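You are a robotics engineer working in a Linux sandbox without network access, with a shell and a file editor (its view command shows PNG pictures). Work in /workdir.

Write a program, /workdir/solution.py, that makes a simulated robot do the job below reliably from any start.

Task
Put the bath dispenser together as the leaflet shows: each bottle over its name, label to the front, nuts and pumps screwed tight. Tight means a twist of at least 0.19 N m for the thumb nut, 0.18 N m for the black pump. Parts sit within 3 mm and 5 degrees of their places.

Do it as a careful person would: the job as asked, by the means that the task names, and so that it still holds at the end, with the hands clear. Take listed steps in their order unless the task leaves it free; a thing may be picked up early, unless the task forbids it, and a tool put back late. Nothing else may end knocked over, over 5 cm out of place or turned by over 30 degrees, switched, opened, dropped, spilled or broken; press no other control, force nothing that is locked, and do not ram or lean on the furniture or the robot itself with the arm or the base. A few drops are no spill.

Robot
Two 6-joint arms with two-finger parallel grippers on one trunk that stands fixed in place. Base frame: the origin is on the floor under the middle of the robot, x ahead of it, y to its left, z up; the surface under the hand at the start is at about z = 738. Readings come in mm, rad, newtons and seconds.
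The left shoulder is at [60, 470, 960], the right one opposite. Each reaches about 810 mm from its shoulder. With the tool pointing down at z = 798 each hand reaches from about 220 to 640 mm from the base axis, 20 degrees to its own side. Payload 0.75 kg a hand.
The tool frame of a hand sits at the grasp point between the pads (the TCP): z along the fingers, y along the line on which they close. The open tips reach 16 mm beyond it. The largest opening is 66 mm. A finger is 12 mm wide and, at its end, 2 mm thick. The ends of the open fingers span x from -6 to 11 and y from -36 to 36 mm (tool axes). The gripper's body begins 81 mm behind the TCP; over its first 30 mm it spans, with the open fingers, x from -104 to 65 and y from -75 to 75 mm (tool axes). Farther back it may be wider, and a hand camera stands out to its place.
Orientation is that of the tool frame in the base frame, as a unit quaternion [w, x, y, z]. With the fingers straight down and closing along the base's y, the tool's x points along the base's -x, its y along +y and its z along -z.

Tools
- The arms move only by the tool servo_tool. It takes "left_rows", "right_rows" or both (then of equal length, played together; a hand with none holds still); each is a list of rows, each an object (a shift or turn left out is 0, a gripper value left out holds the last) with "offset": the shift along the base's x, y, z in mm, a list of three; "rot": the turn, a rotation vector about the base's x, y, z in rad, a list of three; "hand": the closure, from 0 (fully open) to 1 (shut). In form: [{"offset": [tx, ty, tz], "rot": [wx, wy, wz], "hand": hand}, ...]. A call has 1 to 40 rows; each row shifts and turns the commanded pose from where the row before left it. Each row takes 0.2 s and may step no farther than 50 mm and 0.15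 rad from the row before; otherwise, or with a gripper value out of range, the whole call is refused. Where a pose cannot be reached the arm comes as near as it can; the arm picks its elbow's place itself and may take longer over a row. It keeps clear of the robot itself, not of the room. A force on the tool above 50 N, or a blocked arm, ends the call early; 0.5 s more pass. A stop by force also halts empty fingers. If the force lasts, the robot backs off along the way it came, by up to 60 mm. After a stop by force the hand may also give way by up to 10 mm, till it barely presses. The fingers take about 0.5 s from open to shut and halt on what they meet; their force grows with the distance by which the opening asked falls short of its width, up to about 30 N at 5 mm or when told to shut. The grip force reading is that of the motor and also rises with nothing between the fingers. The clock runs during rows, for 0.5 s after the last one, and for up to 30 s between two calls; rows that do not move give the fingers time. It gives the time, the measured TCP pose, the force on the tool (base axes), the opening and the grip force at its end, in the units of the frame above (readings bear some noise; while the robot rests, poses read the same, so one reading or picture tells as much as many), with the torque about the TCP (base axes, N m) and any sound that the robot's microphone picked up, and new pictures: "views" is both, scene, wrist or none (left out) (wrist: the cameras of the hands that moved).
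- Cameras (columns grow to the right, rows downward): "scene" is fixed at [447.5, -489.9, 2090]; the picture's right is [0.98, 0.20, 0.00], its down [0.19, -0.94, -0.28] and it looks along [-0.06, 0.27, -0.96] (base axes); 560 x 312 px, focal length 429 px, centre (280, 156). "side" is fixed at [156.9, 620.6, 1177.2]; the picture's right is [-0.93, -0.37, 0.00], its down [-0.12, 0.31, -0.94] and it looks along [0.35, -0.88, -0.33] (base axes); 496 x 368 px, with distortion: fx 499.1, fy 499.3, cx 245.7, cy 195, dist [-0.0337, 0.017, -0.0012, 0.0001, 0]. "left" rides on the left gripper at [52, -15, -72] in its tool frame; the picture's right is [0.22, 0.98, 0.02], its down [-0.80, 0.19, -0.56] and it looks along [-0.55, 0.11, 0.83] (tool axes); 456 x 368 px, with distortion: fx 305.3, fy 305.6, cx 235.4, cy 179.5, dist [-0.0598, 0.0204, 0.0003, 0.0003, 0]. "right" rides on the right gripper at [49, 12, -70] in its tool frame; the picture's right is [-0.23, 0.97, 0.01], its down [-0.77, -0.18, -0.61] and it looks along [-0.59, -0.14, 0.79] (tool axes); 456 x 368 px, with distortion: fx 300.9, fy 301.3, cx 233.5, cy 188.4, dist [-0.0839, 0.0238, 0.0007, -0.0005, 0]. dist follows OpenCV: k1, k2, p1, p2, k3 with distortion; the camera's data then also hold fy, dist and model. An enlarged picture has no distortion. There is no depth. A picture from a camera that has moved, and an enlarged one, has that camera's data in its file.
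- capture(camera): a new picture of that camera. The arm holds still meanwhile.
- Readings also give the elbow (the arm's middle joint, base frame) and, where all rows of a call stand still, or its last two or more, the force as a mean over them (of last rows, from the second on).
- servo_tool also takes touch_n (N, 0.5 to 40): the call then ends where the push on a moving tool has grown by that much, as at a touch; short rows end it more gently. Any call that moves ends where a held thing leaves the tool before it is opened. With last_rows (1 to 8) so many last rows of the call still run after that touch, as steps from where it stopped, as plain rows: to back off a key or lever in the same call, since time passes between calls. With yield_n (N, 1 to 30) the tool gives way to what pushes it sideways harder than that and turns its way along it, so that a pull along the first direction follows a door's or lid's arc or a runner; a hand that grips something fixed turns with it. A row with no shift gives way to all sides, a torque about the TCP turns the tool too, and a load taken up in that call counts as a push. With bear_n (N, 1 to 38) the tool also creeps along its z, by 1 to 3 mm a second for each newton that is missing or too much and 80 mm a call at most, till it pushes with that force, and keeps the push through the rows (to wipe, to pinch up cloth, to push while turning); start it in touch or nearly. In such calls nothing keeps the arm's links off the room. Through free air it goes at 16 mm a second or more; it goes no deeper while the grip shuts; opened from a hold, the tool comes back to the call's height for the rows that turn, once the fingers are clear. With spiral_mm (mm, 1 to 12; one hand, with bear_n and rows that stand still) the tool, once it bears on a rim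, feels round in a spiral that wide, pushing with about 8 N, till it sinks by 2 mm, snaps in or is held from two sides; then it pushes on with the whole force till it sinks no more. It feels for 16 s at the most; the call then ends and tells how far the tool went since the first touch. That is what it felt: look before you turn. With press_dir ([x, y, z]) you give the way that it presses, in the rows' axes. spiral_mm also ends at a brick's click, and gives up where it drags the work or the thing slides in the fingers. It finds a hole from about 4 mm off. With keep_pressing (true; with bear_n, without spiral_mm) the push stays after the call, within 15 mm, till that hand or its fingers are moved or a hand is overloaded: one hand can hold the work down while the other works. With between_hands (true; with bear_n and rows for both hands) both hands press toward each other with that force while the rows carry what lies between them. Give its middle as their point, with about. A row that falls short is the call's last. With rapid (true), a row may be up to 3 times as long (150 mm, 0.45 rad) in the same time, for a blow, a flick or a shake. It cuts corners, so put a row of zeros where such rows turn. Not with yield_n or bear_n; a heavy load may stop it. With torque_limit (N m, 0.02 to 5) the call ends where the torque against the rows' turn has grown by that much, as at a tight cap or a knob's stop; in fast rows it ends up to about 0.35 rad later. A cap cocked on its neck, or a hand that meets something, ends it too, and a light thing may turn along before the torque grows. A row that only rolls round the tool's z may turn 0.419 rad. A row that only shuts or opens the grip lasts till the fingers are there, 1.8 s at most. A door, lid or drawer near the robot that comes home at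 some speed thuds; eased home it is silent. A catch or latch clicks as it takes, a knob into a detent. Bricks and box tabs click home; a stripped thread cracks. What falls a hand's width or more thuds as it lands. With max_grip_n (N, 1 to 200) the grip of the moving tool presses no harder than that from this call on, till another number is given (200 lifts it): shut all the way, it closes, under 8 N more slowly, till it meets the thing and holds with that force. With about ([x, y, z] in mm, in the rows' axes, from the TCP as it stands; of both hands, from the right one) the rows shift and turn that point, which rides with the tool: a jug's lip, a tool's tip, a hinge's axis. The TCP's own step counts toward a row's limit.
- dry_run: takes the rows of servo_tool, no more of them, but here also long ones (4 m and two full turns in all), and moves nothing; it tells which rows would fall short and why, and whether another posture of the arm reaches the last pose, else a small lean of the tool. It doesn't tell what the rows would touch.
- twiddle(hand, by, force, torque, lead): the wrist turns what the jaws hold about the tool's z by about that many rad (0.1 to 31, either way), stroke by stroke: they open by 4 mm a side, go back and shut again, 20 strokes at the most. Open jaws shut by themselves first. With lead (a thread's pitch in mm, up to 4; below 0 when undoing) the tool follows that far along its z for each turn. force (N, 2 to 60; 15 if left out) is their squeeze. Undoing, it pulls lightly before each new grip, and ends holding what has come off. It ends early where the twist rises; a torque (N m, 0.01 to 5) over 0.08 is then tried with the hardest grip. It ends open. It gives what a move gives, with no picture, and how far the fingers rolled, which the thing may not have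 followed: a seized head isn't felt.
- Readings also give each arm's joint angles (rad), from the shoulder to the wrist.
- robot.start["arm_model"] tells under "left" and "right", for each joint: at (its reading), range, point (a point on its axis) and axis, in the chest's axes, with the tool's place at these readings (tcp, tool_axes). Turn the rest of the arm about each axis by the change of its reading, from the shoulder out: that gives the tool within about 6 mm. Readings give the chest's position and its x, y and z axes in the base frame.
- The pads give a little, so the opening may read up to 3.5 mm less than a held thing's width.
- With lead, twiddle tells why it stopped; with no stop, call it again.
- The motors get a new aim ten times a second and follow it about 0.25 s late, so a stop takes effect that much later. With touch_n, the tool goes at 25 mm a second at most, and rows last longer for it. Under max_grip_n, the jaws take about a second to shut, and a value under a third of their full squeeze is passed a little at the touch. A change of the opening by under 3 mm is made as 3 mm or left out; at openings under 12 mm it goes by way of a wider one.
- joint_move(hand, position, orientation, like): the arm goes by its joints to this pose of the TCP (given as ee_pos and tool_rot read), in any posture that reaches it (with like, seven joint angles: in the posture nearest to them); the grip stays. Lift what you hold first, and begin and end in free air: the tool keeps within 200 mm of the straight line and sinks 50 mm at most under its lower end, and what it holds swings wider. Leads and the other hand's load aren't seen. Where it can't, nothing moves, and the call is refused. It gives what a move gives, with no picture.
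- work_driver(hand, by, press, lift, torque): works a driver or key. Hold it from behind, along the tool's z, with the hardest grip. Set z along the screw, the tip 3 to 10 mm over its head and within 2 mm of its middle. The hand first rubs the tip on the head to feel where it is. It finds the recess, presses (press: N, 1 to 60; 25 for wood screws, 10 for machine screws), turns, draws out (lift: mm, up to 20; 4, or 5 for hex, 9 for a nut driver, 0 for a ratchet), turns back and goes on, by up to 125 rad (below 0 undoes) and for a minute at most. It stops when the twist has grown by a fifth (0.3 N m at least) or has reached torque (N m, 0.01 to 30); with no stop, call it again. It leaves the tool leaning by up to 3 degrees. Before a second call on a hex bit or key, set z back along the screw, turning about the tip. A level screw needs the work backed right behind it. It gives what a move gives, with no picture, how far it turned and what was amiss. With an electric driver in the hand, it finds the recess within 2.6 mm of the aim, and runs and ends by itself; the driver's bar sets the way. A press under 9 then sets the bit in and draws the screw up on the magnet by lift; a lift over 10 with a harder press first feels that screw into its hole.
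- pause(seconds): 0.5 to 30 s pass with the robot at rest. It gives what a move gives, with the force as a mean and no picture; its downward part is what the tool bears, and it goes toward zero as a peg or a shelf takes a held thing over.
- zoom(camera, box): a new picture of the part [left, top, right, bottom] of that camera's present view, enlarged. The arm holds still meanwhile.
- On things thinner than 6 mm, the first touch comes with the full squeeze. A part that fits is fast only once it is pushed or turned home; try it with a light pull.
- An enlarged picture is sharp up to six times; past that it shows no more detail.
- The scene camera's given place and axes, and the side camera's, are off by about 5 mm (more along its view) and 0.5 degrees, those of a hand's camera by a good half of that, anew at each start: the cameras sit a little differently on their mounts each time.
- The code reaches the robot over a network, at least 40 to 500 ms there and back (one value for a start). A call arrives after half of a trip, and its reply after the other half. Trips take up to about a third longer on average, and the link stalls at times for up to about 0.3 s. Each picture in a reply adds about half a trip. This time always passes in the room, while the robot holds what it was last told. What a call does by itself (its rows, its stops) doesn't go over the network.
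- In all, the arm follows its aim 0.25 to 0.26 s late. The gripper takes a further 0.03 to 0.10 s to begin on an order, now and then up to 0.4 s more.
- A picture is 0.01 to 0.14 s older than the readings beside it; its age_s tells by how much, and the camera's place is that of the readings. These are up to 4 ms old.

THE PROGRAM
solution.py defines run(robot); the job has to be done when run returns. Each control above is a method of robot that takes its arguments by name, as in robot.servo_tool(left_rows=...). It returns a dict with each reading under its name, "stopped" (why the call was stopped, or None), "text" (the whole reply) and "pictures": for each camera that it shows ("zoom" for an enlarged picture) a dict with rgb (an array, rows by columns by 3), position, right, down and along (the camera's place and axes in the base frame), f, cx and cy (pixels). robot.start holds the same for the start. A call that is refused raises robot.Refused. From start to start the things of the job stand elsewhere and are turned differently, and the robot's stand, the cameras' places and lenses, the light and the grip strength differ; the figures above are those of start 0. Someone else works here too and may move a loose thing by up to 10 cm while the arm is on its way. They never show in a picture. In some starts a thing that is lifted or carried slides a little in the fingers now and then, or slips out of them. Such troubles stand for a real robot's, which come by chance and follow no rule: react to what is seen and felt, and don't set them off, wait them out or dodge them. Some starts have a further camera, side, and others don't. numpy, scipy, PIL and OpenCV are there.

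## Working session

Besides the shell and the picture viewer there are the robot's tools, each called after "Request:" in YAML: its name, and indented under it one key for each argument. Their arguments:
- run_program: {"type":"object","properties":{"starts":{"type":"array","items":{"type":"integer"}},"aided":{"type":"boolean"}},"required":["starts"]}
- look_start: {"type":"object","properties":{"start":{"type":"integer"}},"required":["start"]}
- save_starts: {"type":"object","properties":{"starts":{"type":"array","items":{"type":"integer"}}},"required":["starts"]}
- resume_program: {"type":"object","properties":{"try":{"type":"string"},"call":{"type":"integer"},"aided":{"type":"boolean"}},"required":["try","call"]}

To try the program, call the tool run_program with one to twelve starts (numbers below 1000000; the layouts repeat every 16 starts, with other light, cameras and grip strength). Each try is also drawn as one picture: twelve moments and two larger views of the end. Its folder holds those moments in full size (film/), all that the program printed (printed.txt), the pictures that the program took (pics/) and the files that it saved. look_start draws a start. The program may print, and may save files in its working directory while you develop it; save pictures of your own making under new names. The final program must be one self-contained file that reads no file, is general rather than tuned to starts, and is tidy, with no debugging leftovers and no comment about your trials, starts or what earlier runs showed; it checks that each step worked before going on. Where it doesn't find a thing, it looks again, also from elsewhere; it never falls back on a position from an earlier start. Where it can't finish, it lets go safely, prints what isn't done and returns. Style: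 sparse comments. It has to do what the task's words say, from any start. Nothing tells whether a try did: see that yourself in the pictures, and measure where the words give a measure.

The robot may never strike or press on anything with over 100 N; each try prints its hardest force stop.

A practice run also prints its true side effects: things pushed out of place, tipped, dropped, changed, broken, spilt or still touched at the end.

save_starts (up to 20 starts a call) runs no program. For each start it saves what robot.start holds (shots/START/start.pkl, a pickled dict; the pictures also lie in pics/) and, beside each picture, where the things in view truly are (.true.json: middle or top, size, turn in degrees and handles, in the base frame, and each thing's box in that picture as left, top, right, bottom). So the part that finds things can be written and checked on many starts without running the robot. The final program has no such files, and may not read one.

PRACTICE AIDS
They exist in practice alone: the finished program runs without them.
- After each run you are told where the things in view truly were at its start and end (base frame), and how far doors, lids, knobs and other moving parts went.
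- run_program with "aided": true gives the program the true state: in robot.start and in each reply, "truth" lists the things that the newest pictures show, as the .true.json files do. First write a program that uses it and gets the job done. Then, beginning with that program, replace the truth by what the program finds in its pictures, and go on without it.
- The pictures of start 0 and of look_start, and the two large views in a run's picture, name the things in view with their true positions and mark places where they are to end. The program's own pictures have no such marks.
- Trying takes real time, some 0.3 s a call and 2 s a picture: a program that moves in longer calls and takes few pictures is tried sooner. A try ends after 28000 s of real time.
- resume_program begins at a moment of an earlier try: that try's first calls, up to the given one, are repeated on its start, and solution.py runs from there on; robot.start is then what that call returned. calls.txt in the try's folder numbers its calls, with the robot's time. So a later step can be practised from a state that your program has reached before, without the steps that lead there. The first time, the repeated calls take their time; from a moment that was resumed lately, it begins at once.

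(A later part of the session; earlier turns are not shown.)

```bash
cd /workdir && ls runs/038_start1041 runs/038_start1041/film; grep -n "#" solution.py | head -100
```

```text
runs/038_start1041:
calls.txt
film
film.png
pics
printed.txt
solution.py

runs/038_start1041/film:
00_0s.png
01_50s.png
02_160s.png
03_258s.png
04_398s.png
05_640s.png
06_1084s.png
07_1383s.png
08_1703s.png
09_2103s.png
10_2870s.png
11_3264s.png
28:# ---------------------------------------------------------------- geometry
105:# ---------------------------------------------------------------- kinematics
171:# ---------------------------------------------------------------- pictures
279:# ---------------------------------------------------------------- calibration on the veins of the table top
415:# ---------------------------------------------------------------- shapes
491:# Proportions of the parts, which all share one scale. Fronts face local -y; a pump's spout points along local x.
498:LABEL_LINES = (85, 1.6, 0.45), (75, 0.8, 0.5), (65, 1.8, 1.0), (42.5, 1.3, 0.3)  # height, size, darkness
521:WEIGHTS, HEAVIEST = dict(bottle=5.1, plate=2.65), 8.0  # N, on the safe side
573:# ---------------------------------------------------------------- fitting shapes to pictures
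641:# ---------------------------------------------------------------- finding things
700:# In degrees: the range and step of the yaws of a standing thing; the tilts and rolls of a fallen one.
853:# ---------------------------------------------------------------- reading labels and name tags
910:# ---------------------------------------------------------------- one arm
913:SHOULDER_JOINT, SHOULDER_STRENGTH = np.eye(6)[1], 12.45  # N m
1047:        # A torque limit acts about the axis of a call's first row.
1180:# ---------------------------------------------------------------- planning
1654:# ---------------------------------------------------------------- looking and handling
1656:# bearing and radius of the wrist, height, lean, side lean and turn of the tool
1755:# ---------------------------------------------------------------- handling parts
1758:# For a part and what takes it: the heights above its seat at which it has to pass an edge, and the points that must fit.
1769:SNUG, FREE, FIRM, TIGHT = 0.13, 0.17, 0.24, 0.33  # N m as read, with up to 0.14 of friction
2049:# ---------------------------------------------------------------- the job
```

View /workdir/runs/038_start1041/film.png

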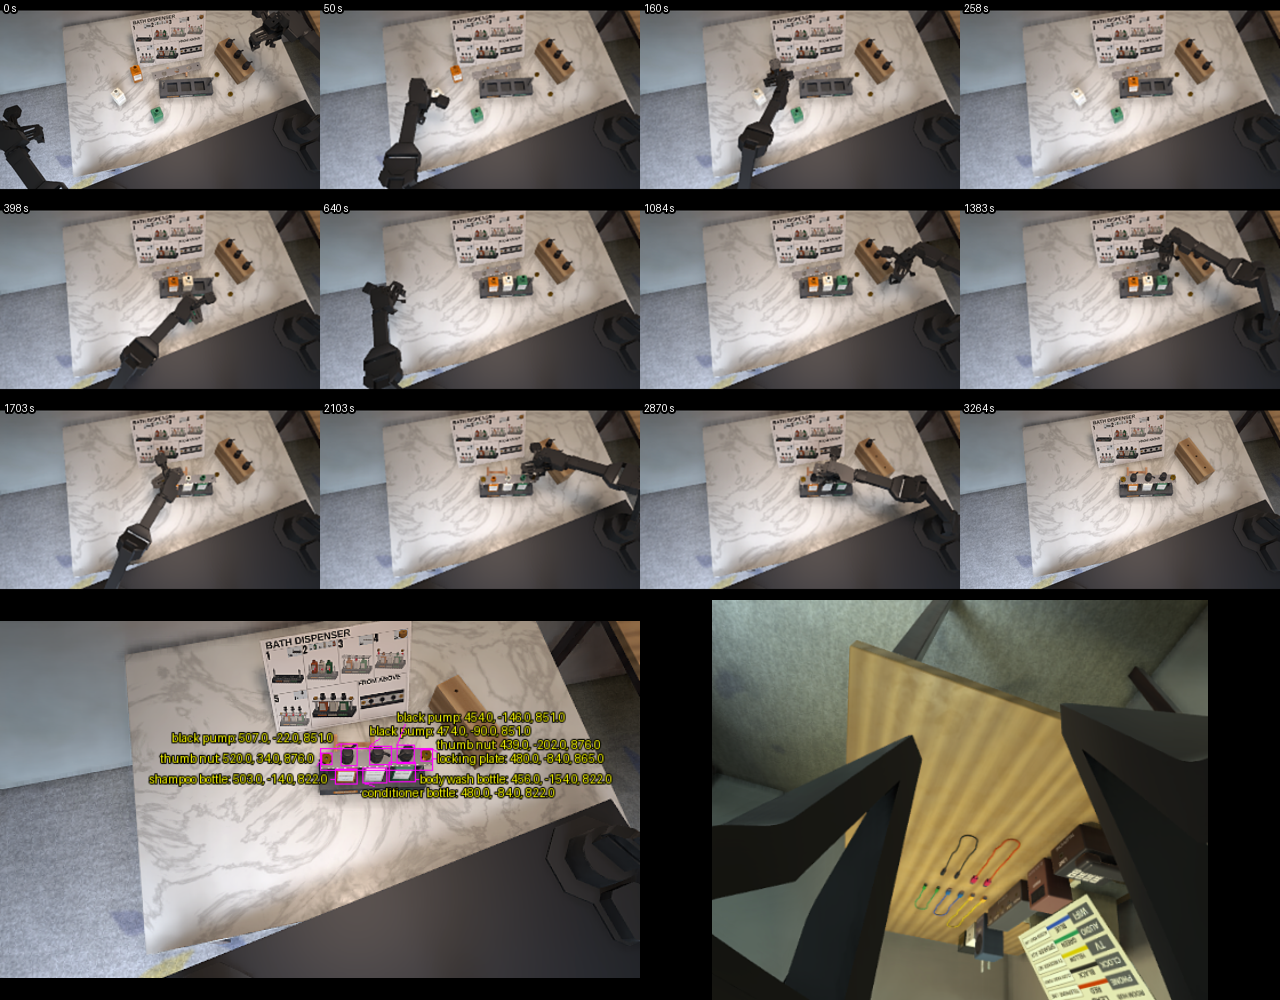

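View /workdir/runs/038_start1054/film.png

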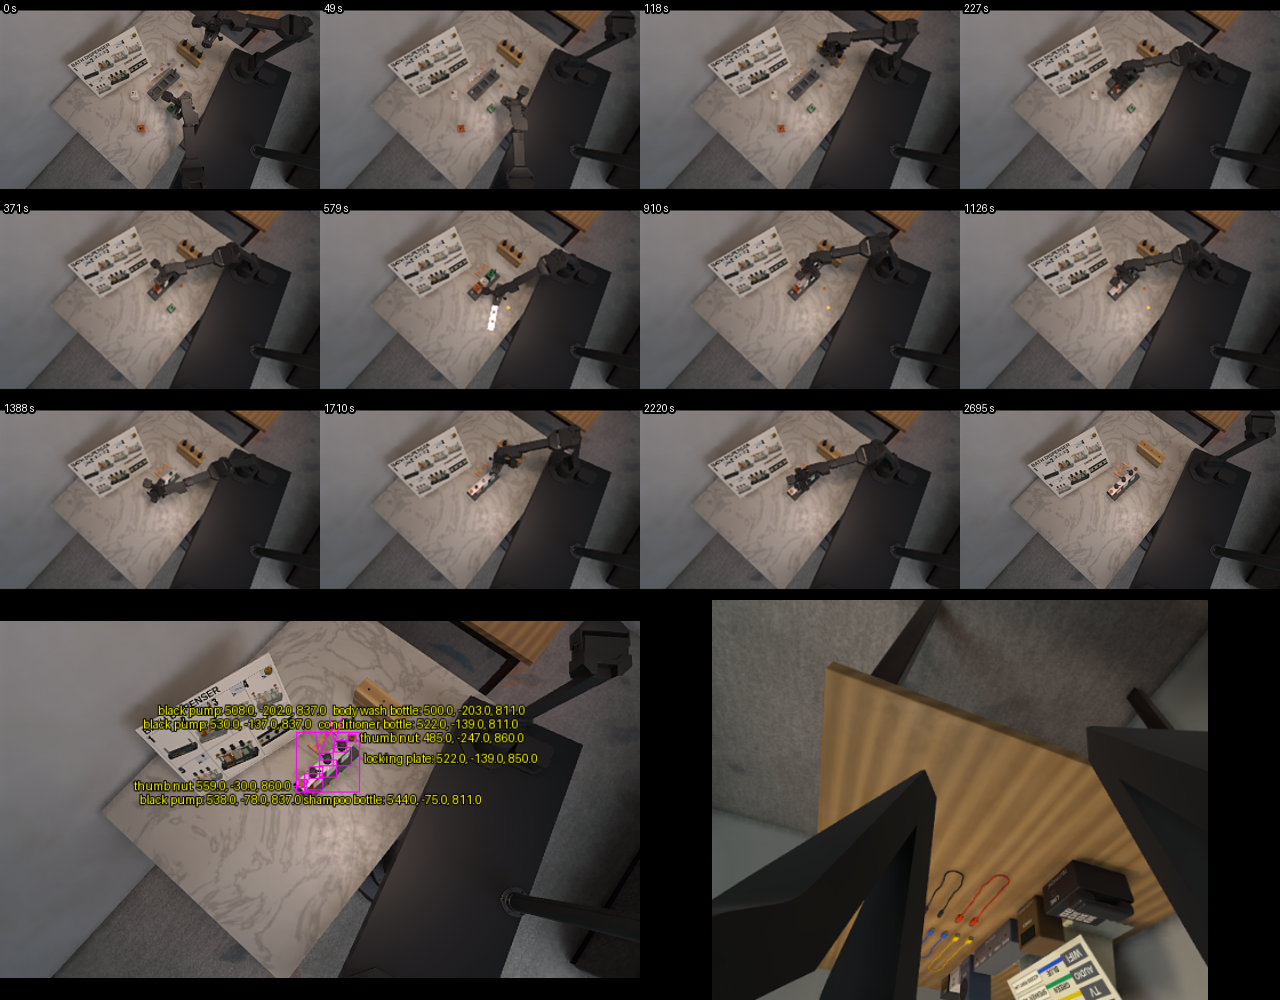

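View /workdir/runs/038_start1079/film.png

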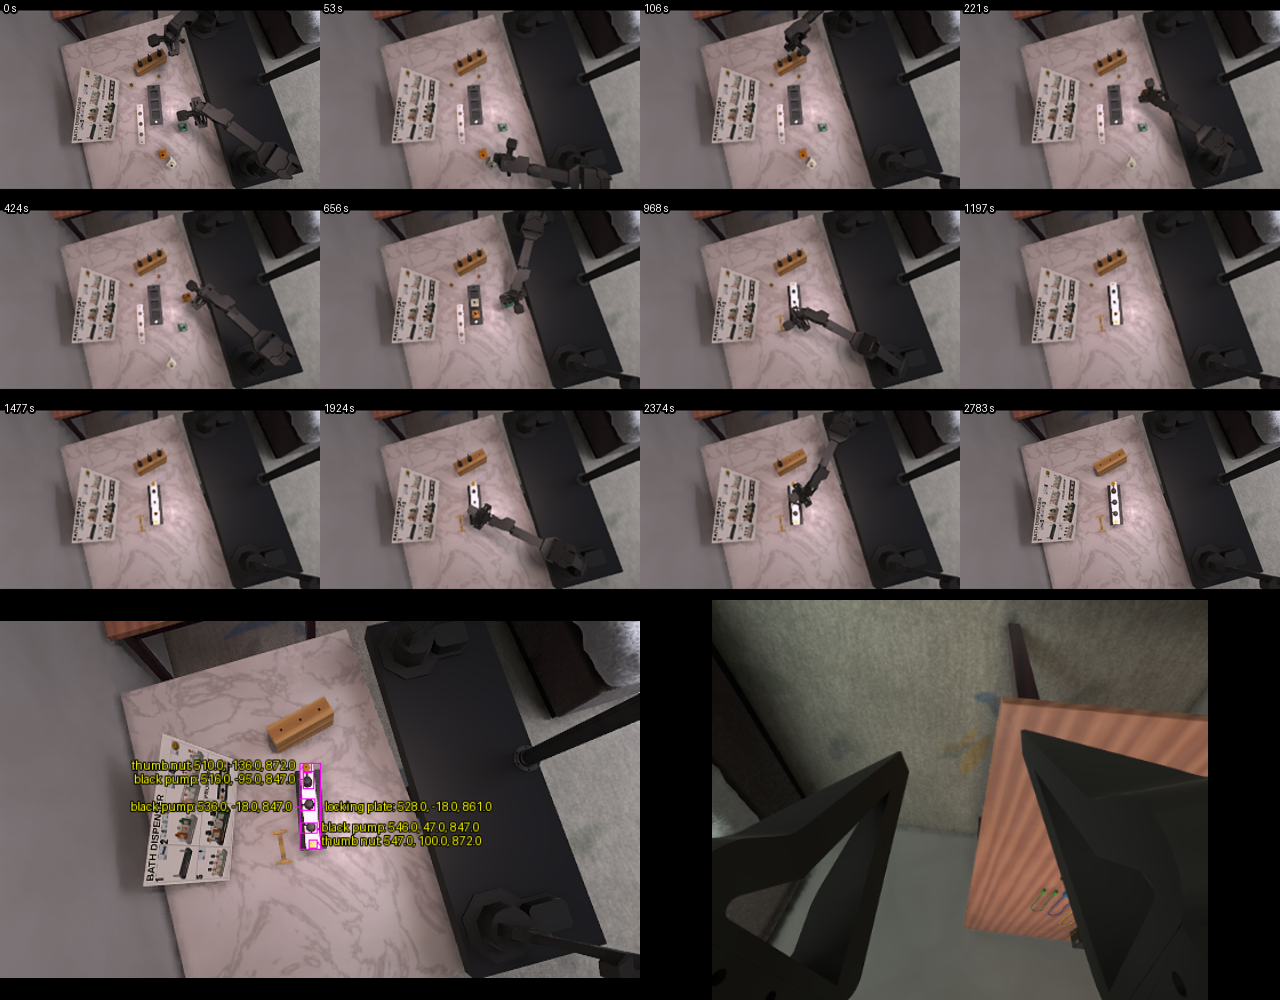

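```bash
cd /workdir && md5sum runs/038_*/solution.py | awk '{print $1}' | sort | uniq -c
```

```text
     12 c4dcf5f1fbe4fd4406436e05a2d9a97d
```

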